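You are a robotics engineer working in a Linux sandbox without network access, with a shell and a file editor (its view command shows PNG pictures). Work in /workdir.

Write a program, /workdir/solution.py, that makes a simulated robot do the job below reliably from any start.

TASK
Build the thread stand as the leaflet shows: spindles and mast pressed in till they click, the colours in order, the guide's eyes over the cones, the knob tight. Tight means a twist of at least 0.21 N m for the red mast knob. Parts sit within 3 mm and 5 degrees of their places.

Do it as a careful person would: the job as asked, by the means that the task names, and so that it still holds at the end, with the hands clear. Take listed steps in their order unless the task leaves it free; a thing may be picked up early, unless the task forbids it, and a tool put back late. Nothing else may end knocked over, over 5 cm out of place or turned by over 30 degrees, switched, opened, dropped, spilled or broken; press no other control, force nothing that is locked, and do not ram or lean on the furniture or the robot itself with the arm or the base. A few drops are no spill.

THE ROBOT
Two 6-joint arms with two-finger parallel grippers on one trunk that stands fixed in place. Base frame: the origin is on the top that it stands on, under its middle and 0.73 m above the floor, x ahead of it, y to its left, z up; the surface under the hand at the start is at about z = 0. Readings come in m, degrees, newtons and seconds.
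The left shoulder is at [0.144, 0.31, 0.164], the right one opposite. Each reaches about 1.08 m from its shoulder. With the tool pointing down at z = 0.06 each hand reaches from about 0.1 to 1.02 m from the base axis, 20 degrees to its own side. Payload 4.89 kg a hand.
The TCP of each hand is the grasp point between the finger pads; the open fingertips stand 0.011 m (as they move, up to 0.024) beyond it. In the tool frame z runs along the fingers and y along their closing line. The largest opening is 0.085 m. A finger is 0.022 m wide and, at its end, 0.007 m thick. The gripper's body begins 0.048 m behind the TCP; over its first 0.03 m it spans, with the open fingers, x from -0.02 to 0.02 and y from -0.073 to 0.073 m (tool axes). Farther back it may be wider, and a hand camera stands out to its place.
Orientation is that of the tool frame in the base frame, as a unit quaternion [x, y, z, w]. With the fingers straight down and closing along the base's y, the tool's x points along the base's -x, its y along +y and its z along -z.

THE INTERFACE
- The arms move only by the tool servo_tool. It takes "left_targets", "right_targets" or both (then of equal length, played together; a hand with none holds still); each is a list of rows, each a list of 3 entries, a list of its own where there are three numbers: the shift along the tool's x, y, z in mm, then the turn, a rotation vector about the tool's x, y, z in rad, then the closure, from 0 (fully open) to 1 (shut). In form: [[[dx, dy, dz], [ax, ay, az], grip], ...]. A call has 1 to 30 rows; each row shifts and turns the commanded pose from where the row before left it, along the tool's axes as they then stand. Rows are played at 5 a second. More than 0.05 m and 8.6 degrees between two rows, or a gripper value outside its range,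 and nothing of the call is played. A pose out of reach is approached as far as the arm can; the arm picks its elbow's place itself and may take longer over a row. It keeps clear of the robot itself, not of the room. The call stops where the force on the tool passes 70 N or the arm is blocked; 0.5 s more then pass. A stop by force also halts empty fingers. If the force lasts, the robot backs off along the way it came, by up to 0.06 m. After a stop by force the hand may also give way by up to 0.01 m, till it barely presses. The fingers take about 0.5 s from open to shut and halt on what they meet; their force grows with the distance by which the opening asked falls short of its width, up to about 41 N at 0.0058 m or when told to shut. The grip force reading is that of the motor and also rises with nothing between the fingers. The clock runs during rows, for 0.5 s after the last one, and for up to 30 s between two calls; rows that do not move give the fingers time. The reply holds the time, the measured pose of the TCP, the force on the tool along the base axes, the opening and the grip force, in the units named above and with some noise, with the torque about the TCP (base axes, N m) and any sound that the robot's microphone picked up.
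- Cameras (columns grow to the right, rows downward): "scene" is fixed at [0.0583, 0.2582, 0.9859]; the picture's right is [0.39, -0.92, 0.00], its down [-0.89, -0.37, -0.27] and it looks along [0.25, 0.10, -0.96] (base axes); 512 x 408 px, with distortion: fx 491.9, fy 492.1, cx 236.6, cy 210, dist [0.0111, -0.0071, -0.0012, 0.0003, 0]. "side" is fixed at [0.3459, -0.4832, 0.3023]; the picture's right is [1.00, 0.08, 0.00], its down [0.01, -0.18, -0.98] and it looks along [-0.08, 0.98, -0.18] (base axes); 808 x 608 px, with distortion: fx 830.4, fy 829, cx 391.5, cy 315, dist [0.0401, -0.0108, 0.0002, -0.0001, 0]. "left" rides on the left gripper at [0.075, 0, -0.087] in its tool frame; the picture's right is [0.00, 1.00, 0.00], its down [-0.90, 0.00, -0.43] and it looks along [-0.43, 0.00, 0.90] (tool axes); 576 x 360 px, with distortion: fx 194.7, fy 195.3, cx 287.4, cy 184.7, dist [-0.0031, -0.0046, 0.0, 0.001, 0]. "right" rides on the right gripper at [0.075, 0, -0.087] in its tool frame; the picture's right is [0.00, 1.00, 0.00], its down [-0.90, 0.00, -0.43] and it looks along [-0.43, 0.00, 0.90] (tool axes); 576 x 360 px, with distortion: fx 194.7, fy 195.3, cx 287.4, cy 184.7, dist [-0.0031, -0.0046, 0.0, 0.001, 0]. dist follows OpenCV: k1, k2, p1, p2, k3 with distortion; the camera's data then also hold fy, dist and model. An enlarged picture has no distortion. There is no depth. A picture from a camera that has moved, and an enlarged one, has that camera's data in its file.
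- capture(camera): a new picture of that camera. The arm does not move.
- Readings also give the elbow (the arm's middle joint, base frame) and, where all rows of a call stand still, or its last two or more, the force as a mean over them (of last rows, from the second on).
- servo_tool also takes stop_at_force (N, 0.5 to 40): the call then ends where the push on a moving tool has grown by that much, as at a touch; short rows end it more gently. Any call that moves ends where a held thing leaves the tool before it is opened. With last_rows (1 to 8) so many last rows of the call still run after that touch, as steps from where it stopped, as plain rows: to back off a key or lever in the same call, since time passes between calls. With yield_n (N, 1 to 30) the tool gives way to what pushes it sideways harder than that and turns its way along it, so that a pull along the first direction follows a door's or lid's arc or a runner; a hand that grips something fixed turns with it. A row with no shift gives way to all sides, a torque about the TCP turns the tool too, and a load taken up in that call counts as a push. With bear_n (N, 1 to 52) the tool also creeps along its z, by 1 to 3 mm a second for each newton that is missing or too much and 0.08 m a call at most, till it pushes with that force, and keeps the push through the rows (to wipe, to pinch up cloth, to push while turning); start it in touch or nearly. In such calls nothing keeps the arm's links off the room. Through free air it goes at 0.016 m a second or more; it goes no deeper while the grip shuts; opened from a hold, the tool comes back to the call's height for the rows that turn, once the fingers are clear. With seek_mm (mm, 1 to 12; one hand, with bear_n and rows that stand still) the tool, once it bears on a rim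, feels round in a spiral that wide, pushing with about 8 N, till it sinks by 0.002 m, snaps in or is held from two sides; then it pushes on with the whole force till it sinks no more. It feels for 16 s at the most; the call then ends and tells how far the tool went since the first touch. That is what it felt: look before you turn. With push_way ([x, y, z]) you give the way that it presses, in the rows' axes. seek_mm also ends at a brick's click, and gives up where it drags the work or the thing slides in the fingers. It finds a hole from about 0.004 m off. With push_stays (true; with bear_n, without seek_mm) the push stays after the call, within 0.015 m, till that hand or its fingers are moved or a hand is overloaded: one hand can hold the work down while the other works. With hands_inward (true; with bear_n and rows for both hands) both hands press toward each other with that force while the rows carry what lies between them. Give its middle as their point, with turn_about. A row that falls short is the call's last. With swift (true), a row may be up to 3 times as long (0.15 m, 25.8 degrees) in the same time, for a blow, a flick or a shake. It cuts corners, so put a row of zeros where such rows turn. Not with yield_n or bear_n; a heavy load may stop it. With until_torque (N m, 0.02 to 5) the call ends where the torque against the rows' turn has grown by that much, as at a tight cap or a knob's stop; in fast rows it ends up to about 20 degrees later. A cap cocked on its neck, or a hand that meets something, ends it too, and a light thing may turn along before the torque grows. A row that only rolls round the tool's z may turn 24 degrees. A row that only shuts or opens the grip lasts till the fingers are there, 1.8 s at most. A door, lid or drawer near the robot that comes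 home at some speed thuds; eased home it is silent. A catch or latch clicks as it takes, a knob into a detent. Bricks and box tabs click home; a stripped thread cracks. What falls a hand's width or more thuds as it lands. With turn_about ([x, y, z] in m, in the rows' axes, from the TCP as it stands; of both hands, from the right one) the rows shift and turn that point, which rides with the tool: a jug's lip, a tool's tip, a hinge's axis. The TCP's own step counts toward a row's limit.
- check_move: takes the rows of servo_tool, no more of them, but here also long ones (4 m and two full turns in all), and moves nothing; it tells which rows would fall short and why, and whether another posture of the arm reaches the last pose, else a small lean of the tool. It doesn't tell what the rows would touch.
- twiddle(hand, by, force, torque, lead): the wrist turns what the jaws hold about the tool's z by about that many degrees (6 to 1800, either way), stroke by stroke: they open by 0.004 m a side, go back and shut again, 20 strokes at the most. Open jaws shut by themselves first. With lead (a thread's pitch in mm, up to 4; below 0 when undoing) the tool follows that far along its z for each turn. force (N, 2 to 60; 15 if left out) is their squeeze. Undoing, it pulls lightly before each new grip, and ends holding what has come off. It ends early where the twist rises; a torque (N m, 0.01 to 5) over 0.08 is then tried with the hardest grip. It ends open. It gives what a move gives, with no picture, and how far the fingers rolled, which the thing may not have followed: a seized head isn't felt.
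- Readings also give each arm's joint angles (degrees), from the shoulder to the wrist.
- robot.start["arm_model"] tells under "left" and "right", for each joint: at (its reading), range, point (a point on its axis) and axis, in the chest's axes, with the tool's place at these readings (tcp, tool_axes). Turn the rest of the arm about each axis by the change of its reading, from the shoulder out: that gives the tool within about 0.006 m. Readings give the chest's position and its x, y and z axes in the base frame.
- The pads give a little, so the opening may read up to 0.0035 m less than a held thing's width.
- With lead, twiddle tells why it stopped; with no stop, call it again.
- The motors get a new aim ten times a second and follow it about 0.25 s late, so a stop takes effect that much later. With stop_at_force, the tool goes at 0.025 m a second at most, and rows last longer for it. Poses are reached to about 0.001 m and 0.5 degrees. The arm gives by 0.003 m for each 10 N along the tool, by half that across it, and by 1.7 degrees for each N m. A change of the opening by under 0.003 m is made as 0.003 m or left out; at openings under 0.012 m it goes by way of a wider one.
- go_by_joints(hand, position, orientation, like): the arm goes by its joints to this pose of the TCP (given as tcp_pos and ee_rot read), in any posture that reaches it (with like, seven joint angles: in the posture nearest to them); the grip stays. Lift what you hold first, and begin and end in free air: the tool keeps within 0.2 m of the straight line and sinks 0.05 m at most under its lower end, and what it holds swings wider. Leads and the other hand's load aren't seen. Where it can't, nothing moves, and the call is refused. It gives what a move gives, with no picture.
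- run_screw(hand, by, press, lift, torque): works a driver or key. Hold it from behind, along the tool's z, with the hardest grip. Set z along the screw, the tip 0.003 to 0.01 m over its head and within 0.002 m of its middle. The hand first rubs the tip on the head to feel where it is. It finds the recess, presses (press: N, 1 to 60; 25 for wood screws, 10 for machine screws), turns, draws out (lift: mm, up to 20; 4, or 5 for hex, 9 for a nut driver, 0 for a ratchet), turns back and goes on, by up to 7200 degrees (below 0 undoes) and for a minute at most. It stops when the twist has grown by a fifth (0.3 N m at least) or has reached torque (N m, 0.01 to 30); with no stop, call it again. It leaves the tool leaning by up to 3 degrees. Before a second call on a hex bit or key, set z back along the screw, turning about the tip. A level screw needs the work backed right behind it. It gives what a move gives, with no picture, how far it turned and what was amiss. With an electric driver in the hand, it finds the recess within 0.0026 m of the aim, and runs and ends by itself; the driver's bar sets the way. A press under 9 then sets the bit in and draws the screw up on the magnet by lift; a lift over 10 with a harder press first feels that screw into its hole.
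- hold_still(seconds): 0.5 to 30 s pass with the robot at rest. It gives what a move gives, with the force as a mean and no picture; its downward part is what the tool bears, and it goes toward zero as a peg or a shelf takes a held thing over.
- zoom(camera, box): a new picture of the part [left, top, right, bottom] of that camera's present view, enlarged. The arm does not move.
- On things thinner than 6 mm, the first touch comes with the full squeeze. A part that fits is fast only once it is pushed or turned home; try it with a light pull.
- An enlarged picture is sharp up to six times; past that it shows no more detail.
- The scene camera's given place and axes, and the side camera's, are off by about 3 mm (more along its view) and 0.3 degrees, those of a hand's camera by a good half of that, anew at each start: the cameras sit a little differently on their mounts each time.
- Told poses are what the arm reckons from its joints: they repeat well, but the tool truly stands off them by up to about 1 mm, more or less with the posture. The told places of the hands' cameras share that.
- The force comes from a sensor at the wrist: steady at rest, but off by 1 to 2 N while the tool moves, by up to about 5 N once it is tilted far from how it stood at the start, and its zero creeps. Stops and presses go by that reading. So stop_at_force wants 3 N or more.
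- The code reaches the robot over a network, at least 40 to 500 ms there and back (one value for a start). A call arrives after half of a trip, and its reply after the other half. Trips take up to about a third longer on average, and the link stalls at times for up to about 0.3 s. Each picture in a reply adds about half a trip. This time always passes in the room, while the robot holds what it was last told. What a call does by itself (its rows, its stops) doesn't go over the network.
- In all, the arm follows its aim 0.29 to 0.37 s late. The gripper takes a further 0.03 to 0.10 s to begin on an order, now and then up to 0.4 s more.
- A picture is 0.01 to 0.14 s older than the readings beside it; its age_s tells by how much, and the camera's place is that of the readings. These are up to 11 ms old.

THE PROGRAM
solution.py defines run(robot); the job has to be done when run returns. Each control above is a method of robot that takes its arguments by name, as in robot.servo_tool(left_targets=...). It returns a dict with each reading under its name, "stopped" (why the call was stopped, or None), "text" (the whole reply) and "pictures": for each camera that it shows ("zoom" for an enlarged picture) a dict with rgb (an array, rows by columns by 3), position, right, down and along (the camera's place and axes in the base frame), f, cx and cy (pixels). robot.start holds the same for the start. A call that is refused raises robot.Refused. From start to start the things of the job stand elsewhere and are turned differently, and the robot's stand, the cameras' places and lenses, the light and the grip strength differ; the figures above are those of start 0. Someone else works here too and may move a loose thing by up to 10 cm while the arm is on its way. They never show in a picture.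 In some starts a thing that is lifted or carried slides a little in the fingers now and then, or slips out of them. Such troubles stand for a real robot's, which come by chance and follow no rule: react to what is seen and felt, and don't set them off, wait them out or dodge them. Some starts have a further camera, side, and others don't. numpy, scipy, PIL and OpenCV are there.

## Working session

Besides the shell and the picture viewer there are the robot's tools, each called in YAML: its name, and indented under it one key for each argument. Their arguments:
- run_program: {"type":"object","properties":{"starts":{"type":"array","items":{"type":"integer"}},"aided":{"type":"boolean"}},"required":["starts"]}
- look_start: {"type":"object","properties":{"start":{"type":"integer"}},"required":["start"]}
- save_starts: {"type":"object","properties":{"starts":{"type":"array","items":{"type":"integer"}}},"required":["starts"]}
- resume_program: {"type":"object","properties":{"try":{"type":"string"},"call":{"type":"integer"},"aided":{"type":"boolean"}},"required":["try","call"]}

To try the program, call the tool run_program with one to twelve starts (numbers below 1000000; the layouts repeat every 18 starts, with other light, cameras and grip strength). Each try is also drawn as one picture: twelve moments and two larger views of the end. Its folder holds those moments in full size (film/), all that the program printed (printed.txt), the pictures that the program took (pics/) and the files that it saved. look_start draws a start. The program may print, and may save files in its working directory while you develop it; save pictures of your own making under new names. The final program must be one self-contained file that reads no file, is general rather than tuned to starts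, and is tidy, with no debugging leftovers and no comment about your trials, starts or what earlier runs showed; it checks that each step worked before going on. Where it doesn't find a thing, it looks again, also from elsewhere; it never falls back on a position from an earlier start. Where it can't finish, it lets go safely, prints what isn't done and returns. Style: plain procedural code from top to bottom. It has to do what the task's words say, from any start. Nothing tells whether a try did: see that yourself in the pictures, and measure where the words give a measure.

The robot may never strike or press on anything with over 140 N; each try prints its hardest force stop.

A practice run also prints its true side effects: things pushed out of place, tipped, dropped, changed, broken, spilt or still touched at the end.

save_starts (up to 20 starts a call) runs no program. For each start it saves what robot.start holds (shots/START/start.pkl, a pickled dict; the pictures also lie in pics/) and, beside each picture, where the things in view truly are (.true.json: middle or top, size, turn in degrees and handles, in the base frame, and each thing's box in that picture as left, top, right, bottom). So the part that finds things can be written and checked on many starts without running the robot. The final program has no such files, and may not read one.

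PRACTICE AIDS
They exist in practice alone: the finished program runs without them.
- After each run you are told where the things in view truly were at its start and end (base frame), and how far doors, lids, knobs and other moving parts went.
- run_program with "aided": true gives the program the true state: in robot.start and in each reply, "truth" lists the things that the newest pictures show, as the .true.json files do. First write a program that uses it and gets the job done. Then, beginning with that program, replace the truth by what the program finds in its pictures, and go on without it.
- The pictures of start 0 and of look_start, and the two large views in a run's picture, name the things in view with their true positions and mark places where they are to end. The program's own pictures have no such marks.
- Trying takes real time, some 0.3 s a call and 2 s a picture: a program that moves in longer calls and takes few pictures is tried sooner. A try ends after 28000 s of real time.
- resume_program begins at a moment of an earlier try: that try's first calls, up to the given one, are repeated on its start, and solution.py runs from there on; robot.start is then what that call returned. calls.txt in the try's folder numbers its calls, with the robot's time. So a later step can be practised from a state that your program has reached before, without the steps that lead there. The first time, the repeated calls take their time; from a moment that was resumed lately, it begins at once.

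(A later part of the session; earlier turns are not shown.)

```bash
cd /workdir && cat src/40_arms.py src/45_things.py src/50_paths.py
```

```text
# ---------------------------------------------------------------- the arms: kinematics and bodies

STATE = dict(robot=None, reading=None, arm={}, opening={}, held={}, calibrated=set(), heard="")


def read_arm_model(start):
    for hand in HANDS:
        model = start["arm_model"][hand]
        p = np.array(model["point"])[[0, 1, 3, 4, 5, 6]]
        tcp, across = np.array(model["tcp"]), np.array(model["axis"][1])
        out = across * np.sign(across @ (p[1] - p[0]))
        STATE["arm"][hand] = dict(
            foot=p[0] + start["chest position"], side=np.sign(p[0][1]), shoulder=out @ (p[1] - p[0]),
            fore_offset=out @ (p[2] - p[0]), wrist_offset=out @ (p[4] - p[0]),
            upper=np.linalg.norm(np.cross(p[2] - p[1], out)), fore=np.linalg.norm(p[3] - p[2]),
            wrist=abs((p[5] - p[4]) @ np.array(model["axis"][5])),
            tool=(tcp - p[4]) @ np.array(model["tool_axes"])[:, 2],
            limits=np.array(model["range"])[[0, 1, 3, 4, 5, 6]] * DEG)
    SHAPES["robot"] = fixed_body()


def joints(hand):
    return np.array(STATE["reading"][hand + "_joint angles"])[[0, 1, 3, 4, 5, 6]] * DEG


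def tool_pose(hand):
    r = STATE["reading"]
    return pose(r[hand + "_tcp_pos"], Rotation.from_quat(r[hand + "_ee_rot"]).as_matrix())


def arm_plane(arm, pan):
    """The level direction in which an arm points, and the one in which its shoulder sticks out."""
    heading = -arm["side"] * pan
    return (np.stack([np.cos(heading), np.sin(heading), 0 * pan], -1),
            arm["side"] * np.stack([np.sin(heading), -np.cos(heading), 0 * pan], -1))


def forward(hand, q):
    """Tool poses and link points for rows of joint angles."""
    arm, q = STATE["arm"][hand], np.atleast_2d(q)
    ahead, out = arm_plane(arm, q[:, 0])

    def way(angle):
        return np.sin(angle)[:, None] * ahead + np.cos(angle)[:, None] * Z

    pitch = q[:, 1] + q[:, 2] - q[:, 3]
    elbow = arm["foot"] + arm["upper"] * way(q[:, 1])
    wrist = elbow + arm["fore"] * way(q[:, 1] + q[:, 2])
    hinge = way(pitch + np.pi / 2)
    centre = wrist + arm["wrist_offset"] * out + arm["wrist"] * hinge
    z = np.cos(q[:, 4:5]) * out - np.sin(q[:, 4:5]) * way(pitch)
    x = -np.cos(q[:, 5:6]) * hinge + arm["side"] * np.sin(q[:, 5:6]) * np.cross(z, hinge)
    T = np.tile(np.eye(4), (len(q), 1, 1))
    T[:, :3, :] = np.stack([x, np.cross(z, x), z, centre + arm["tool"] * z], 2)
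    foot = arm["foot"] + 0 * out
    links = [(foot + 0.06 * out, foot + 0.16 * out, 0.064, 3),
             (foot + arm["shoulder"] * out, elbow + arm["shoulder"] * out, 0.056, 9),
             (elbow + 0.02 * out, elbow + 0.155 * out, 0.064, 4),
             (elbow + arm["fore_offset"] * out, wrist + arm["fore_offset"] * out, 0.047, 10),
             (wrist - 0.012 * out, wrist + arm["wrist_offset"] * out, 0.045, 5),
             (centre - (arm["wrist"] + 0.02) * hinge, centre, 0.044, 4),
             (centre - 0.02 * z, centre + 0.08 * z, 0.044, 4)]
    return T, links


def solve_joints(hand, T):
    """The joint angles, in the posture that the arms start in, for a tool pose; None if it is out of reach."""
    arm, z = STATE["arm"][hand], T[:3, 2]
    centre = T[:3, 3] - arm["tool"] * z - arm["foot"]
    level = np.hypot(centre[0], centre[1])
    if level < arm["wrist_offset"] + 0.02:
        return None
    pan = -arm["side"] * np.arctan2(centre[1], centre[0]) - np.arcsin(arm["wrist_offset"] / level)
    ahead, out = arm_plane(arm, pan)
    pitch = np.arctan2(-z @ ahead, -z[2])
    hinge = np.cos(pitch) * ahead - np.sin(pitch) * Z
    wrist = centre - arm["wrist"] * hinge
    r, h = wrist @ ahead, wrist[2]
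    cosine = (r * r + h * h - arm["upper"] ** 2 - arm["fore"] ** 2) / (2 * arm["upper"] * arm["fore"])
    if abs(cosine) > 1:
        return None
    elbow = np.arccos(cosine)
    lift = np.arctan2(r, h) - np.arctan2(arm["fore"] * np.sin(elbow), arm["upper"] + arm["fore"] * cosine)
    q = np.array([pan, lift, elbow, lift + elbow - pitch, np.arccos(np.clip(z @ out, -1, 1)),
                  np.arctan2(arm["side"] * T[:3, 0] @ np.cross(z, hinge), -T[:3, 0] @ hinge)])
    return q if within_limits(hand, q) else None


def safe_limits(hand):
    """The joints' ranges, kept off their ends and off the stretched arm and the straight wrist."""
    limits = STATE["arm"][hand]["limits"] + [4 * DEG, -4 * DEG]
    limits[2], limits[4] = (20 * DEG, 157 * DEG), (20 * DEG, 160 * DEG)
    return limits


def within_limits(hand, q):
    limits = safe_limits(hand)
    return bool(((q >= limits[:, 0]) & (q <= limits[:, 1])).all())


def fingertip(opening):
    """How far the fingertips stand beyond the TCP; they swing forward as they close."""
    return np.sqrt(0.05715 ** 2 - (opening / 2 - 0.0052) ** 2) - 0.0328


def gripper_balls(opening):
    """The gripper as balls (x, y, z, radius) in the tool frame."""
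    half, tip = opening / 2 / MM, fingertip(opening) / MM
    low, high = np.array([half + 21, tip - 50]), np.array([min(55 + half / 3, 61), -63 - 0.55 * half])
    balls = [(0, 0, -120, 41), (0, 0, -142, 41), (82, 0, -99, 20), (52, 0, -120, 13),
             (-44, 0, -91, 17), (-44, 0, -111, 17)]
    for s in (-1, 1):
        balls += [(0, s * 13, -67, 20), (0, s * 22, -86, 22)]
        balls += [(0, s * y, z, 15) for share in (0.33, 0.66, 1) for y, z in [low + share * (high - low)]]
        for t in (-1, 1):
            balls += [(t * 9, s * (half + 3.5), tip - 2, 2.5), (t * 7, s * (half + 7), tip - 47, 12),
                      (t * 4, s * low[0], low[1], 11)]
            balls += [(t * 5, s * (half + 6.5), tip - back, 6.5) for back in (8, 19, 30)]
    return np.array(balls, float) * MM


def surface_balls(s):
    """Small balls all over a shape's blocks."""
    balls = []
    for frame, half, is_round in s["blocks"]:
        x, y, z = (np.linspace(-h, h, 2 + int(h / 0.009)) for h in half)
        a = np.linspace(0, 2 * np.pi, 4 + int(half[0] / 0.003), endpoint=False)
        rim = (np.stack([np.cos(a), np.sin(a)], 1) * half[0] if is_round else
               [(u, v) for u in x for v in y if abs(u) == half[0] or abs(v) == half[1]])
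        balls += list(apply(frame, [(u, v, w) for u, v in rim for w in z]))
    return np.c_[balls, np.full(len(balls), MM)]


def body_balls(hand, q, opening, load=None):
    """Centres (rows, balls, 3) and radii of an arm's balls, and the link that each belongs to.

    Links 0 to 6 run from the shoulder to the wrist; 7 is the gripper and 8 its load (kind, pose in the tool).
    """
    T, links = forward(hand, q)
    groups = [gripper_balls(opening)]
    if load is not None:
        balls = surface_balls(SHAPES[load[0]])
        groups.append(np.c_[apply(load[1], balls[:, :3]), balls[:, 3]])
    centres = [a[:, None] + np.linspace(0, 1, n)[:, None] * (b - a)[:, None] for a, b, _, n in links]
    centres += [g[:, :3] @ T[:, :3, :3].transpose(0, 2, 1) + T[:, None, :3, 3] for g in groups]
    radii = [np.full(n, r) for _, _, r, n in links] + [g[:, 3] for g in groups]
    return (np.concatenate(centres, 1), np.concatenate(radii),
            np.concatenate([np.full(len(r), i) for i, r in enumerate(radii)]))


def fixed_body():
    """What of the robot never moves: the arms' feet, and the trunk with its pole."""
    feet = [at(join(taper(76, 0, 76, 100), taper(62, 100, 62, 240)), *arm["foot"][:2] / MM)
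            for arm in STATE["arm"].values()]
    pole = moved(taper(30, 0, 30, 1000), pose((-0.008, 0, 0.1), turn(Y, -12.5 * DEG)))
    return join(*feet, taper(56, 0, 56, 85), at(bar(196, 60, 80, 110), -23), pole)


def block_gaps(centres, blocks):
    """The distance of each point to the nearest of these boxes and cylinders."""
    gaps = np.full(centres.shape[:-1], 1.0)
    for frame, half, is_round in blocks:
        d = np.abs((centres - frame[:3, 3]) @ frame[:3, :3])
        if is_round:
            a, b, c = np.hypot(d[..., 0], d[..., 1]) - half[0], -1.0, d[..., 2] - half[2]
        else:
            a, b, c = d[..., 0] - half[0], d[..., 1] - half[1], d[..., 2] - half[2]
        outside = np.sqrt(np.maximum(a, 0) ** 2 + np.maximum(b, 0) ** 2 + np.maximum(c, 0) ** 2)
        gaps = np.minimum(gaps, outside + np.minimum(np.maximum(np.maximum(a, b), c), 0))
    return gaps


def ball_gaps(centres, radii, others, other_radii):
    """For each row, the least gap between two sets of balls."""
    squares = ((centres ** 2).sum(-1)[:, :, None] + (others ** 2).sum(-1)[:, None]
               - 2 * centres @ others.transpose(0, 2, 1))
    return (np.sqrt(np.maximum(squares, 0)) - radii[:, None] - other_radii).min((1, 2))


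# ---------------------------------------------------------------- what is known of the room and the things

CONES = ("pink cone", "cream cone", "teal cone")          # in the order of the sockets
SPINDLES = ("spindle 1", "spindle 2", "spindle 3")
HOLDERS = ("holder 1", "holder 2", "holder 3")
BYSTANDERS = ("drum", "roll", "leaflet 1", "leaflet 2")
ON_TABLE = ("base", *BYSTANDERS, "rack", "guide", *CONES, *HOLDERS, "knob")
THINGS = {}       # name -> its pose T, the thing that it sits on, and whether it is lost from view
ROOM = dict(wall=None, cameras=[], area=None)


class Trouble(Exception):
    """A step did not work out as planned."""


def other(hand):
    return HANDS[hand == "left"]


def kind_of(name):
    return next(word for word in name.split() if word in SHAPES)


def shape_of(name):
    return SHAPES[kind_of(name)]


def placed_shape(name):
    return moved(shape_of(name), THINGS[name]["T"])


def note(name, T, on=None):
    """Notes where a thing is; what sits on it goes along."""
    for child in family(name)[1:]:
        note(child, T @ inverse(THINGS[name]["T"]) @ THINGS[child]["T"], name)
    THINGS[name] = dict(T=T, on=on, lost=False)


def family(name):
    return [name] + [child for child, thing in THINGS.items() if thing["on"] == name]


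def lose(name):
    for member in family(name):
        THINGS[member] = dict(THINGS[member], lost=True)


def standing(skip=()):
    """The names of the things whose places are known and that are in no hand."""
    held = [load["name"] for load in STATE["held"].values()]
    return [name for name, thing in THINGS.items() if name not in skip and name not in held and not thing["lost"]]


def blocks_around(*skip):
    return [block for name in standing(skip) for block in placed_shape(name)["blocks"]]


def solids_around(*skip):
    """What may hide a thing: the other things, what the hands hold, and the robot's fixed body."""
    shapes = [placed_shape(name) for name in standing(skip)] + [SHAPES["robot"]]
    shapes += [moved(shape_of(load["name"]), tool_pose(hand) @ load["grip"])
               for hand, load in STATE["held"].items() if load["name"] not in skip]
    return [solid for s in shapes for solid in s["solids"]]


def corners_of(s):
    return surface_balls(s)[:, :3]


def has_place(name, T, gap=-0.006):
    """Whether a thing could be at T with this gap to the others."""
    s = moved(shape_of(name), T)
    points = np.vstack([corners_of(s)] + [frame[:3, 3] for frame, _, _ in s["blocks"]])
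    return (block_gaps(points, blocks_around(*family(name)) + SHAPES["robot"]["blocks"]).min() > gap
            and ROOM["wall"] + 0.01 - points[:, 1].max() > gap)


# ---------------------------------------------------------------- clearance and paths

CRUISE = 0.125       # hands and loads travel above this height, over everything low
RANDOM = np.random.default_rng(0)


def load_of(hand):
    load = STATE["held"].get(hand)
    return load and (kind_of(load["name"]), load["grip"])


def setting(hand, skip=(), alone=False, **changes):
    """Everything that a clearance check needs; alone leaves out the other arm."""
    o = other(hand)
    centres, radii, _ = body_balls(o, joints(o), STATE["opening"][o], load_of(o))
    room = [(pose(Y * (ROOM["wall"] + 0.997)), np.array([3, 1, 3.0]), False)]
    room += [(pose(p), np.full(3, 0.06), True) for p in ROOM["cameras"]]
    return dict(dict(hand=hand, opening=STATE["opening"][hand], load=load_of(hand), blocks=room + blocks_around(*skip),
                     neighbour=None if alone else (centres, radii), lowest=-1), **changes)


def clearance(scene, q):
    """For each row of joint angles, the least room to spare around the arm, its gripper and its load."""
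    centres, radii, link = body_balls(scene["hand"], q, scene["opening"], scene["load"])
    heights, hand = centres[..., 2] - radii, link >= 7
    wide = radii + np.select([link == 8, link == 7], [0.002, 0.026], 0.014)     # the robot keeps this far from itself
    rooms = [(block_gaps(centres, scene["blocks"]) - radii).min(1),
             (heights * np.where(radii < 0.007, 4, 1)).min(1),                  # fingertips may come near the table
             np.where(heights[:, hand].min(1) < scene["lowest"], -1, 1),
             (block_gaps(centres[:, link >= 2], SHAPES["robot"]["blocks"]) - wide[link >= 2]).min(1),
             ball_gaps(centres[:, link >= 5], wide[link >= 5], centres[:, link <= 1], radii[link <= 1]),
             ball_gaps(centres[:, hand], wide[hand], centres[:, link == 3], radii[link == 3])]
    if scene["neighbour"] is not None:
        rooms.append(ball_gaps(centres, wide, *scene["neighbour"]))
    return np.min(rooms, 0)


def lowest_point(scene, q):
    centres, radii, link = body_balls(scene["hand"], q, scene["opening"], scene["load"])
    return (centres[..., 2] - radii)[:, link >= 7].min()


def straight(hand, *poses, step=0.012):
    """Joint angles along straight lines through tool poses; None if a piece is out of reach."""
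    path = [solve_joints(hand, poses[0])]
    for A, B in zip(poses, poses[1:]):
        n = 1 + int(max(distance(A, B) / step, angle_between(A, B) * 0.15 / step))
        path += [solve_joints(hand, between(A, B, (i + 1) / n)) for i in range(n)]
    if any(q is None for q in path) or np.abs(np.diff(path, axis=0)).max(initial=0) > 25 * DEG:
        return None


def sweep(q0, q1):
    """Joint angles from q0 to q1 in steps of about a centimetre at the hand."""
    n = 1 + int(np.linalg.norm((q1 - q0) * [0.7, 0.7, 0.6, 0.4, 0.4, 0.12]) / 0.014)
    return np.linspace(q0, q1, n + 1)


def is_clear(scene, path, margin):
    return all(clearance(scene, piece).min() >= margin for piece in (path[len(path) // 8::6], path) if len(piece))


def way_out(scene, q, margin):
    """A short way from q up to cruising height and this much room; it never comes nearer to things than it starts."""
    hand, room, T = scene["hand"], clearance(scene, q)[0], forward(scene["hand"], q)[0][0]

    def lack(room_there, q_there):
        return max(margin - room_there, 0) + 0.06 * max(CRUISE - lowest_point(scene, q_there), 0)

    best = lack(room, q), room, np.array([q])
    outward = unit((T[:3, 3] - STATE["arm"][hand]["foot"]) * [1, 1, 0])
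    for far in (0.02, 0.04, 0.07, 0.1, 0.13, 0.17):
        for way in (Z, -T[:3, 2], unit(Z + outward), outward, unit(Z - Y), unit(Z - X), unit(Z - outward)):
            path = straight(hand, T, shifted(T, far * way)) if best[0] > 0 else None
            rooms = clearance(scene, path) if path is not None else [-1]
            if min(rooms) >= min(room, 0.006) - MM and lack(rooms[-1], path[-1]) < max(best[0] - MM, 1e-6):
                best = lack(rooms[-1], path[-1]), rooms[-1], path
    return best[1:]


def search_path(scene, q0, q1, margin):
    """Grows a tree from each end till the two meet, then cuts the corners."""
    limits = safe_limits(scene["hand"])
    low = np.maximum(np.minimum(q0, q1) - 0.7, limits[:, 0])
    high = np.minimum(np.maximum(q0, q1) + 0.7, limits[:, 1])
    trees = [[[q0]], [[q1]]]
    for attempt in range(300):
        goal, branches = RANDOM.uniform(low, high), [None, None]
        for side in (attempt % 2, 1 - attempt % 2):
            branch = min(trees[side], key=lambda b: np.linalg.norm((b[-1] - goal) * [1, 1, 1, 0.6, 0.6, 0.2]))
            steps = sweep(branch[-1], goal)[::2]
            blocked = np.flatnonzero(clearance(scene, steps) < margin)
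            if len(blocked) and blocked[0] < 4:
                break
            goal = steps[blocked[0] - 2] if len(blocked) else goal
            branches[side] = branch + [goal]
            trees[side].append(branches[side])
        if None not in branches and np.allclose(branches[0][-1], branches[1][-1]):
            corners = branches[0] + branches[1][-2::-1]
            path = np.vstack([sweep(a, b) for a, b in zip(corners, corners[1:])])
            for _ in range(25):
                i, j = np.sort(RANDOM.integers(len(path), size=2))
                if is_clear(scene, sweep(path[i], path[j]), margin):
                    path = np.vstack([path[:i], sweep(path[i], path[j]), path[j + 1:]])
            return path
    return None


def plan_path(scene, q0, q1):
    """Joint angles along a clear way: straight if it can be, else over the things, else around them."""
    hand = scene["hand"]
    T0, T1 = forward(hand, [q0, q1])[0]
    direct = straight(hand, T0, T1) if distance(T0, T1) < 0.15 else None
    ends = clearance(scene, [q0, q1]).min()
    if direct is not None and is_clear(scene, direct, np.clip(ends - 2 * MM, min(ends, 3 * MM) - 1e-4, 0.015)):
        return direct
    for wish in (0.02, 0.008):
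        (room0, first), (room1, last) = way_out(scene, q0, wish), way_out(scene, q1, wish)
        margin = min(room0, room1, wish) - MM
        if margin < 0:
            return None
        a, b = first[-1], last[-1]
        above = dict(scene, lowest=min(CRUISE, lowest_point(scene, [a, b])) - 0.005)
        ends = forward(hand, [a, b])[0]
        ways = [[a, b]]
        for height in np.arange(min(ends[:, 2, 3]) + 0.04, 0.56, 0.05):
            for bulge in (0, 0.08):
                raised = [solve_joints(hand, shifted(T, Z * max(height - T[2, 3], 0) + bulge * unit(
                    (T[:3, 3] - STATE["arm"][hand]["foot"]) * [1, 1, 0]))) for T in ends]
                if raised[0] is not None and raised[1] is not None:
                    ways.append([a, *raised, b])
        paths = (np.vstack([sweep(u, v) for u, v in zip(way, way[1:])]) for way in ways)
        path = next((p for p in paths if is_clear(above, p, margin)), None)
        if path is None:
            path = search_path(above, a, b, margin)
        if path is not None:
            return np.vstack([first, path, last[::-1]])
    return None


# ---------------------------------------------------------------- moving

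def call(control, **arguments):
    reply = getattr(STATE["robot"], control)(**arguments)
    if "t" in reply:
        STATE["reading"] = reply
    STATE["heard"] += " ".join(row for row in reply["text"].splitlines() if row.startswith("heard"))
    log_call(control, arguments, reply)  #D
    return reply


def rows_along(hand, poses, start):
    closure = 1.0 if hand in STATE["held"] else float(np.clip(1 - STATE["opening"][hand] / 0.085, 0, 1))
    steps = [inverse(A) @ B for A, B in zip([start] + list(poses), poses)]
    return [[(step[:3, 3] / MM).tolist(), rotvec(step[:3, :3]).tolist(), closure] for step in steps]


def in_reach(hand, paths):
    """Whether the robot itself agrees that the arm can go along these paths, one after the other."""
    counts = [min(len(path), 2 + int(18 * len(path) / sum(map(len, paths)))) for path in paths]
    stops = np.vstack([path[np.linspace(0, len(path) - 1, n + 1).astype(int)[1:]] for path, n in zip(paths, counts)])
    try:
        rows = rows_along(hand, list(forward(hand, stops)[0]), tool_pose(hand))
        return "fall short" not in call("check_move", **{hand + "_targets": rows})["text"]
    except STATE["robot"].Refused:
        return True


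def play(hand, poses, **options):
    """Sends the tool through poses, one a row; returns the last reply."""
    rows = rows_along(hand, poses, tool_pose(hand))
    for first in range(0, len(rows), 30):
        reply = call("servo_tool", **{hand + "_targets": rows[first:first + 30]}, **options)
        load = STATE["held"].get(hand)
        if load and ("left the tool" in (reply["stopped"] or "") or reply[hand + "_width"] < 0.4 * load["width"]):
            THINGS[load["name"]] = dict(T=tool_pose(hand) @ load["grip"], on=None, lost=True)
            del STATE["held"][hand]
            raise Trouble(f"the {load['name']} is not between the fingers")
        if reply["stopped"]:
            break
    return reply


def follow(hand, path, goal):
    """Plays a path of joint angles, easing in and out."""
    T = forward(hand, path)[0]
    spin = Rotation.from_matrix(T[:-1, :3, :3].transpose(0, 2, 1) @ T[1:, :3, :3]).magnitude()
    cost = np.maximum.reduce([np.linalg.norm(np.diff(T[:, :3, 3], axis=0), axis=1) / 0.036, spin / (7.5 * DEG),
                              np.abs(np.diff(path, axis=0)).max(1) / (10 * DEG)])
    marks = np.r_[0, np.cumsum(cost + 1e-9)]
    weights = np.r_[0.35, 0.7, np.ones(int(np.ceil(max(marks[-1] - 2.1, 0)))), 0.7, 0.35]
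    stops = np.cumsum(weights) / weights.sum() * marks[-1]
    poses = list(forward(hand, np.stack([np.interp(stops, marks, angle) for angle in path.T], 1))[0])
    reply = play(hand, poses[:-1] + [goal])
    if reply["stopped"] or distance(tool_pose(hand), goal) > 0.006:
        raise Trouble(f"the {hand} arm did not get through ({reply['stopped']})")


def path_to(scene, start, goal):
    q0, q1 = solve_joints(scene["hand"], start), solve_joints(scene["hand"], goal)
    return None if q1 is None else plan_path(scene, joints(scene["hand"]) if q0 is None else q0, q1)


def travel(hand, goal):
    """Takes the tool to a pose along a clear way."""
    path = path_to(setting(hand), tool_pose(hand), goal)
    if path is None:
        raise Trouble(f"no clear way for the {hand} arm")
    follow(hand, path, goal)


def slide(hand, goal, step=0.02, **options):
    """Takes the tool straight to a pose, in rows of at most this length."""
    start = tool_pose(hand)
    n = 1 + int(max(distance(start, goal) / step, angle_between(start, goal) / (5 * DEG)))
    return play(hand, [between(start, goal, (i + 1) / n) for i in range(n)], **options)


def set_fingers(hand, opening):
    STATE["opening"][hand] = opening
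    return play(hand, [tool_pose(hand)])


def facing(position, heading, tilt=0):
    """A tool pose with the fingers down, the camera toward this heading, and the fingertips swung away from it."""
    return pose(position, turn(Z, heading + np.pi) @ turn(Y, tilt) @ np.diag([-1.0, 1, -1]))


def make_way(hand, poses):
    """Parks the other arm well away from where this one is to work."""
    idle, scene = other(hand), setting(other(hand))
    angles = [q for T in poses for q in [solve_joints(hand, T)] if q is not None]
    centres, radii, _ = body_balls(hand, angles, 0.085, load_of(hand))

    def gap(q):
        return ball_gaps(centres, radii, *body_balls(idle, q, scene["opening"], scene["load"])[:2]).min()

    if gap(joints(idle)) > 0.08:
        return
    places = []
    for heading, out, height in product(np.arange(-75, 76, 15) * DEG, (0.3, 0.42), (0.38, 0.5, 0.64)):
        T = facing(STATE["arm"][idle]["foot"] + [out * np.cos(heading), out * np.sin(heading), 0], heading + np.pi)
        T[2, 3] = height
        q = solve_joints(idle, T)
        if q is not None and abs(T[1, 3]) < 0.52 and clearance(scene, q)[0] > 0.02:
            places.append((min(gap(q), 0.2) - 0.01 * np.abs(q - joints(idle)).sum(), T))
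    for _, T in sorted(places, key=lambda place: -place[0])[:4]:
        path = path_to(scene, tool_pose(idle), T)
        if path is not None:
            return follow(idle, path, T)
```

```bash
cd /workdir && cat src/60_looking.py src/65_search.py src/66_finding.py src/70_grips.py
```

```text
# ---------------------------------------------------------------- looking

HAND_CAMERA = {}     # each hand camera's place in its tool frame, and its lens


def read_cameras(start):
    for name, picture in start["pictures"].items():
        view = make_view(name, picture)
        if name in HANDS:
            HAND_CAMERA[name] = dict(view, camera=inverse(tool_pose(name)) @ view["told"])
        else:
            ROOM["cameras"].append(view["told"][:3, 3])


def hand_view(hand, T):
    """What the hand's camera would be with the tool at T, without a picture."""
    return dict(HAND_CAMERA[hand], camera=T @ HAND_CAMERA[hand]["camera"] @ MOUNTS[hand], mask=None, hiders=[])


def gripper_solids(T, opening):
    half, tip = opening / 2 / MM, fingertip(opening) / MM
    pieces = [prism(rectangle(42, 60), -85, -47)]
    for s in (-1, 1):
        pieces += [at(prism(rectangle(24, 15), tip - 42, tip + 1), 0, s * (half + 7)),
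                   at(prism(rectangle(40, 40), tip - 80, tip - 37), 0, s * (half + 18))]
    return moved(join(*pieces), T)["solids"]


def mask_arms(view):
    """Marks what the arms hide in a view; a hand's own gripper hides only what lies behind it."""
    view["mask"] = np.zeros(view["image"].shape[:2], np.uint8)
    for hand in HANDS:
        centres, radii, link = body_balls(hand, joints(hand), STATE["reading"][hand + "_width"])
        pixels, depth = project(view, centres[0])
        if hand == view["name"]:
            view["hiders"] = gripper_solids(tool_pose(hand), STATE["reading"][hand + "_width"])
            depth[link >= 5] = 0
        for centre, radius, away in zip(centres[0], radii, depth):
            if away > radius + 0.01:
                rim = project(view, centre + radius * BALL)[0]
                cv2.fillConvexPoly(view["mask"], cv2.convexHull(np.clip(rim, -9999, 9999).astype(np.int32)), 1)


BALL = unit(np.random.default_rng(1).normal(size=(60, 3)))


def take(camera, box=None):
    """A new view from a camera, or of a part of its picture, enlarged."""
    if box is None:
        picture = call("capture", camera=camera)["pictures"][camera]
    else:
        picture = call("zoom", camera=camera, box=[int(round(v)) for v in box])["pictures"]["zoom"]
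    view = make_view(camera, picture)
    mask_arms(view)
    return view


def take_close(hand, points, border=0.012):
    """An enlarged view from a hand's camera that holds these points."""
    view = hand_view(hand, tool_pose(hand))
    pixels, depth = project(view, np.asarray(points))
    size = view["size"]
    low, high = np.clip(pixels.min(0), 0, size), np.clip(pixels.max(0), 0, size)
    extent = high - low + 2 * border * view["f"] / max(np.median(depth), 0.05)
    half = size / 2 * np.clip((extent / size).max(), 1 / 6, 1)
    middle = np.clip((low + high) / 2, half, size - half)
    return take(hand, [*(middle - half), *(middle + half)])


def corners_of(s):
    return surface_balls(s)[:, :3]


# ---------------------------------------------------------------- searching for shapes
# Views are laid onto level planes. Edges that truly lie in a plane fall on one another there, whatever the view.

def blind_spots(view):
    """Where in a view the robot hides the room."""
    columns, rows = np.meshgrid(*[np.arange(1.5, n, 4) for n in view["size"]])
    rays = np.stack([columns - view["middle"][0], rows - view["middle"][1], 0 * rows + view["f"]], -1) / view["f"]
    covered = hidden(apply(view["camera"], 0.2 * rays.reshape(-1, 3)), view["camera"][:3, 3], view["hiders"])
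    covered = cv2.resize(covered.reshape(rows.shape).astype(np.uint8), tuple(view["size"].tolist()))
    return cv2.dilate(covered | view["mask"], np.ones((7, 7), np.uint8))


def make_chart(views, low=(-0.14, -0.65), high=(0.82, 0.85), cell=0.0025):
    size = [cv2.getOptimalDFTSize(int((b - a) / cell)) for a, b in zip(low, high)]
    spots = np.stack(np.meshgrid(*[a + cell * np.arange(n) for a, n in zip(low, size)], [0], indexing="ij"), -1)[:, :, 0]
    sources = []
    for view in views:
        blur = max(0.3, 0.35 * cell * view["f"] / view["camera"][2, 3])
        image = cv2.GaussianBlur(100 * np.log(view["image"].clip(0) + 15), (0, 0), blur)
        sources.append((view, image, 1 - blind_spots(view).astype(np.float32)))
    return dict(views=views, sources=sources, spots=spots.astype(np.float32), cell=cell, layers={})


def edge_layer(chart, height):
    """The edges in one plane as complex numbers whose angle is twice that of the edge's normal."""
    total, weights = 0, 0.25
    for view, image, is_open in chart["sources"]:
        pixels, depth = project(view, chart["spots"] + Z * height)
        pixels = pixels.astype(np.float32)
        flat = cv2.remap(image, pixels, None, cv2.INTER_LINEAR, borderMode=cv2.BORDER_REPLICATE)
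        slope = (cv2.Scharr(flat, -1, 0, 1) + 1j * cv2.Scharr(flat, -1, 1, 0)) / 32
        edges = (slope * slope).sum(2)
        edges /= np.maximum(np.abs(edges), 1.3 * cv2.GaussianBlur(np.abs(edges), (0, 0), 1.5)) + 25
        detail = (view["f"] * chart["cell"]) ** 2 * max(view["camera"][2, 3] - height, 0) / np.maximum(depth, 0.02) ** 3
        weight = cv2.remap(is_open, pixels, None, cv2.INTER_NEAREST) * (depth > 0.03) * np.minimum(detail, 1.5)
        total, weights = total + weight * edges, weights + weight
    return (total / weights).astype(np.complex64)


def search(chart, s, yaws=(0,), count=6):
    """The likeliest places of a shape that stands on the table, as (score, pose), best first."""
    points, tangents = edges_of(s, 50 * Z)
    apart = max(0.02, np.linalg.norm(points[:, :2], axis=1).max())
    shares = np.mean([~hidden(points, turn(Z, a) @ (Z + 0.5 * X), s["solids"]) for a in np.arange(6) * np.pi / 3], 0)
    level = (np.abs(tangents[:, 2]) < 0.3) & (shares > 0.2)
    points, tangents, shares = points[level], tangents[level], shares[level] ** 2
    heights, size = np.round(points[:, 2] / 0.004).astype(int), chart["spots"].shape[:2]
    for height in set(heights) - set(chart["layers"]):
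        layer = edge_layer(chart, height * 0.004)
        parts = np.dstack([layer.real, layer.imag])
        parts = cv2.GaussianBlur(parts, (0, 0), 0.6) - cv2.GaussianBlur(parts, (0, 0), 5)
        chart["layers"][height] = fft2(parts[..., 0] + 1j * parts[..., 1])
    best, best_yaw = np.full(size, -1.0), np.zeros(size)
    for yaw in yaws:
        R, product = turn(Z, yaw * DEG), 0
        cells = np.round(points @ R.T / chart["cell"]).astype(int)[:, :2] % size
        values = -shares * (tangents @ R.T @ [1, 1j, 0]) ** 2 / shares.sum()
        for height in set(heights):
            stamp, here = np.zeros(size, np.complex64), heights == height
            np.add.at(stamp, tuple(cells[here].T), values[here])
            product = product + chart["layers"][height] * fft2(stamp).conj()
        score = ifft2(product).real
        best, best_yaw = np.maximum(best, score), np.where(score > best, yaw, best_yaw)
    found = []
    for _ in range(count):
        cell = np.unravel_index(best.argmax(), size)
        found.append((best[cell], pose(chart["spots"][cell], turn(Z, best_yaw[cell] * DEG))))
        best[np.linalg.norm(chart["spots"] - chart["spots"][cell], axis=2) < apart] = -1
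    return found


# ---------------------------------------------------------------- finding the things

CONES = ("pink cone", "cream cone", "teal cone")          # in the order of the sockets
SPINDLES = ("spindle 1", "spindle 2", "spindle 3")
HOLDERS = ("holder 1", "holder 2", "holder 3")
BYSTANDERS = ("drum", "roll", "leaflet 1", "leaflet 2")
ON_TABLE = ("base", *BYSTANDERS, "rack", "guide", *CONES, *HOLDERS, "knob")
REDNESS = {"knob": (0.22, 1), "pink cone": (0.135, 0.7), "cream cone": (-0.07, 0.135), "teal cone": (-1, -0.07)}
YAWS = {"base": range(0, 360, 5), "rack": range(0, 180, 3), "guide": range(0, 360, 6), "leaflet": range(-104, -75, 2)}
LEVEL = (8, 8, 0.01, 0.01, 0.01, 5)


def kind_of(name):
    return next(word for word in name.split() if word in SHAPES)


def put(name, T, on=None):
    """Notes where a thing is; what sits on it goes along."""
    old = THINGS.get(name)
    THINGS[name] = dict(kind=kind_of(name), T=T, on=on)
    for child, thing in list(THINGS.items()):
        if old and thing["on"] == name:
            put(child, T @ inverse(old["T"]) @ thing["T"], name)


def family(name):
    return [name] + [child for child, thing in THINGS.items() if thing["on"] == name]


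def solids_around(*skip):
    """What may hide a thing: the other things, what the hands hold, and the robot's fixed body."""
    shapes = [placed_shape(name) for name in standing(skip)] + [SHAPES["robot"]]
    shapes += [moved(SHAPES[kind_of(load["name"])], tool_pose(hand) @ load["grip"])
               for hand, load in STATE["held"].items() if load["name"] not in skip]
    return [solid for s in shapes for solid in s["solids"]]


def has_place(name, T, gap=-0.006):
    """Whether a thing could be at T without reaching into another."""
    s = moved(SHAPES[kind_of(name)], T)
    points = np.vstack([corners_of(s)] + [frame[:3, 3] for frame, _, _ in s["blocks"]])
    blocks = [b for o in standing(family(name)) for b in placed_shape(o)["blocks"]] + SHAPES["robot"]["blocks"]
    return block_gaps(points, blocks).min() > gap and points[:, 1].max() < ROOM["wall"] + 0.015


def slid_to_fit(name, T, views):
    """Slides a wide thing along its x till its ends lie on the strongest edges."""
    s = SHAPES[kind_of(name)]
    ends = np.abs(s["tangents"][:, 0]) < 0.5
    ends = shape(s["points"][ends], s["tangents"][ends])

    def contrast(A):
        seen = [(view, *visible_edges(view, moved(ends, A))[:2]) for view in views]
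        powers = [seek_edges(view, *edge_pixels(view, p, t)[:2], 2)[1] for view, p, t in seen if len(p)]
        return sum(np.minimum(power, 20).sum() for power in powers)

    places = sorted((T @ pose(X * x) for x in np.arange(-0.3, 0.3, 0.004)), key=contrast, reverse=True)
    return next((A for A in places[:12] if has_place(name, A, 0.012)), T)


def candidates(name, chart, rest=np.eye(4), yaws=None):
    """Places where the chart shows the thing, as (certainty, pose), best first."""
    kind, views = kind_of(name), chart["views"]
    s, (low, high), found = SHAPES[kind], REDNESS.get(name, (-1, 1)), []
    for score, T in search(chart, moved(s, rest), yaws or YAWS.get(kind, (0,)), 4 if kind in YAWS else 8):
        if score > 0.13 and kind == "leaflet":
            T = slid_to_fit(name, fit(s, T, views, (0.01, 8, 0.01, 0.01, 0.01, 2), (5, 3), axes=T[:3, :3]), views)
        if score > 0.13 and has_place(name, T @ rest):
            around = solids_around(*family(name))
            T = fit(moved(s, rest), T, views, LEVEL, (4, 2.5, 1.5), around) @ rest
            if low < redness(s, T, views) < high and has_place(name, T):
                found.append((score * agreement(s, T, views, around)[0], T))
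    return sorted(found, key=lambda f: -f[0])


def find_wall(views):
    """The wall's foot is the strongest long line on the robot's left."""
    chart = make_chart(views, (0, 0.44), (0.6, 0.95))
    lines = -edge_layer(chart, 0).real.mean(0)
    ROOM["wall"] = float(chart["spots"][0, (lines - cv2.GaussianBlur(lines[None], (0, 0), 6)[0]).argmax(), 1])


def find_things(views, least):
    """Notes each thing not yet known that the views show with at least this certainty."""
    chart = make_chart(views)
    for name in ON_TABLE:
        found = [] if name in THINGS else candidates(name, chart)
        if found and found[0][0] > least * (0.5 if name in BYSTANDERS else 1):
            put(name, found[0][1])
            LOGF.append((name, round(found[0][0], 2), [round(f[0], 2) for f in found[1:2]]))
LOGF = []


def fill_rack(views):
    """Tells at which end of the rack the mast stands; the spindles stand in the other holes."""
    ends = [THINGS["rack"]["T"] @ spin(yaw) for yaw in (0, 180)]
    seats = [pose(np.array([x, 0, 10]) * MM) for x in RACK_X]
    upper = join(bar(14, 14, 110, 200, 4), bar(10, 10, 200, 216))
    scores = [agreement(upper, fit(upper, T @ seats[3], views, (2, 2, 0.01, 0.01, 0.01, 0.01), (3, 2)), views)[0] for T in ends]
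    put("rack", ends[np.argmax(scores)])
    for name, seat in zip((*SPINDLES, "mast"), seats):
        put(name, THINGS["rack"]["T"] @ seat, "rack")
    return scores


# ---------------------------------------------------------------- choosing grips
# Per kind, in mm: where on it the fingers take it, how low they reach, its width there, the opening before the
# grip, its top, how far it is lifted to be free, and the turn (degrees) that leaves it the same.

GRIPS = {
    "base": dict(y=MAST_Y, floor=19, width=25, opening=45, top=42, lift=8, same=360, yaws=(0, 180)),
    "spindle": dict(y=0, floor=58, width=10, opening=30, top=90, lift=40, same=15, yaws=range(0, 360, 15)),
    "holder": dict(y=0, floor=6, width=34, opening=54, top=36, lift=30, same=15, yaws=range(0, 360, 15)),
    "cone": dict(y=0, floor=66, width=44, opening=64, top=108, lift=30, same=15, yaws=range(0, 360, 15)),
    "mast": dict(y=0, floor=172, width=14, opening=34, top=228, lift=40, same=90, yaws=range(0, 360, 90)),
    "guide": dict(y=0, floor=3, width=25, opening=45, top=18, lift=30, same=360, yaws=(90, 270)),
    "knob": dict(y=0, floor=4, width=30, opening=50, top=20, lift=30, same=15, yaws=range(0, 360, 15)),
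}
TILTS = (0, 15, 30, -15, 45, -30)
DOWN = np.diag([-1.0, 1, -1])


def spin(degrees):
    return pose(rotation=turn(Z, degrees * DEG))


def tool_on(kind, yaw, tilt):
    """The tool's pose in a part's frame for a grip that is turned about the part's axis and tilted off it."""
    g, sine, cosine = GRIPS[kind], abs(np.sin(tilt * DEG)), np.cos(tilt * DEG)
    depth = 4 + 8 * sine
    point = np.array([0, g["y"], g["floor"] + depth * cosine + 11 * sine]) * MM
    return (pose(point, turn(Z, yaw * DEG) @ turn(Y, tilt * DEG) @ DOWN)
            @ pose(Z * (depth * MM - fingertip(g["width"] * MM))))


def backed(kind, T):
    """The tool's pose drawn back from a grip till the fingers are well clear of the part."""
    return T @ pose(-Z * (GRIPS[kind]["top"] - GRIPS[kind]["floor"] + 30) * MM)


def room_along(scene, *poses):
    path = straight(scene["hand"], *poses, step=0.025)
    return -1.0 if path is None else clearance(scene, path).min()


def room_at_grip(scene, kind, T, rise):
    """The least room for the open fingers between a grip and its backed pose, and for the closed ones above it."""
    g = GRIPS[kind]
    room = room_along(dict(scene, opening=g["opening"] * MM, load=None), backed(kind, T), T)
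    if room < 0:
        return room
    return min(room, room_along(dict(scene, opening=g["width"] * MM, load=None), T, shifted(T, Z * rise)))


def room_cost(room):
    return np.inf if room < 2.5 * MM else max(0.016 - room, 0) ** 2 / 0.008 ** 2


def ways_to_carry(name, goal, rise, tilts=TILTS, hands=HANDS, skip=()):
    """The ways to take a thing and to lower it by rise to the goal, as (cost, hand, grip, goal), best first."""
    kind, T = THINGS[name]["kind"], THINGS[name]["T"]
    g, ways = GRIPS[kind], []
    for hand in hands:
        scene, costs = setting(hand, [name, *skip], alone=True), {}
        for tilt in tilts:
            toll = abs(tilt) / 30 + 0.3 * (tilt < 0) + 0.8 * (hand != "left")
            if ways and toll > min(way[0] for way in ways):
                continue
            for yaw in g["yaws"]:
                tool = tool_on(kind, yaw, tilt)
                cost = toll + room_cost(room_at_grip(scene, kind, T @ tool, g["lift"] * MM))
                for extra in range(0, 360, g["same"]) if cost < np.inf else ():
                    key = ((yaw + extra) % 360, tilt)
                    if key not in costs:
                        costs[key] = room_cost(room_at_grip(scene, kind, goal @ spin(extra) @ tool, rise))
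                    if costs[key] < np.inf:
                        rolls = [solve_joints(hand, A @ tool)[5] for A in (T, goal @ spin(extra))]
                        effort = (abs(rolls[0] - joints(hand)[5]) + abs(rolls[1] - rolls[0])) / 30
                        ways.append((cost + costs[key] + effort, hand, inverse(tool), goal @ spin(extra)))
    return sorted(ways, key=lambda way: way[0])
```

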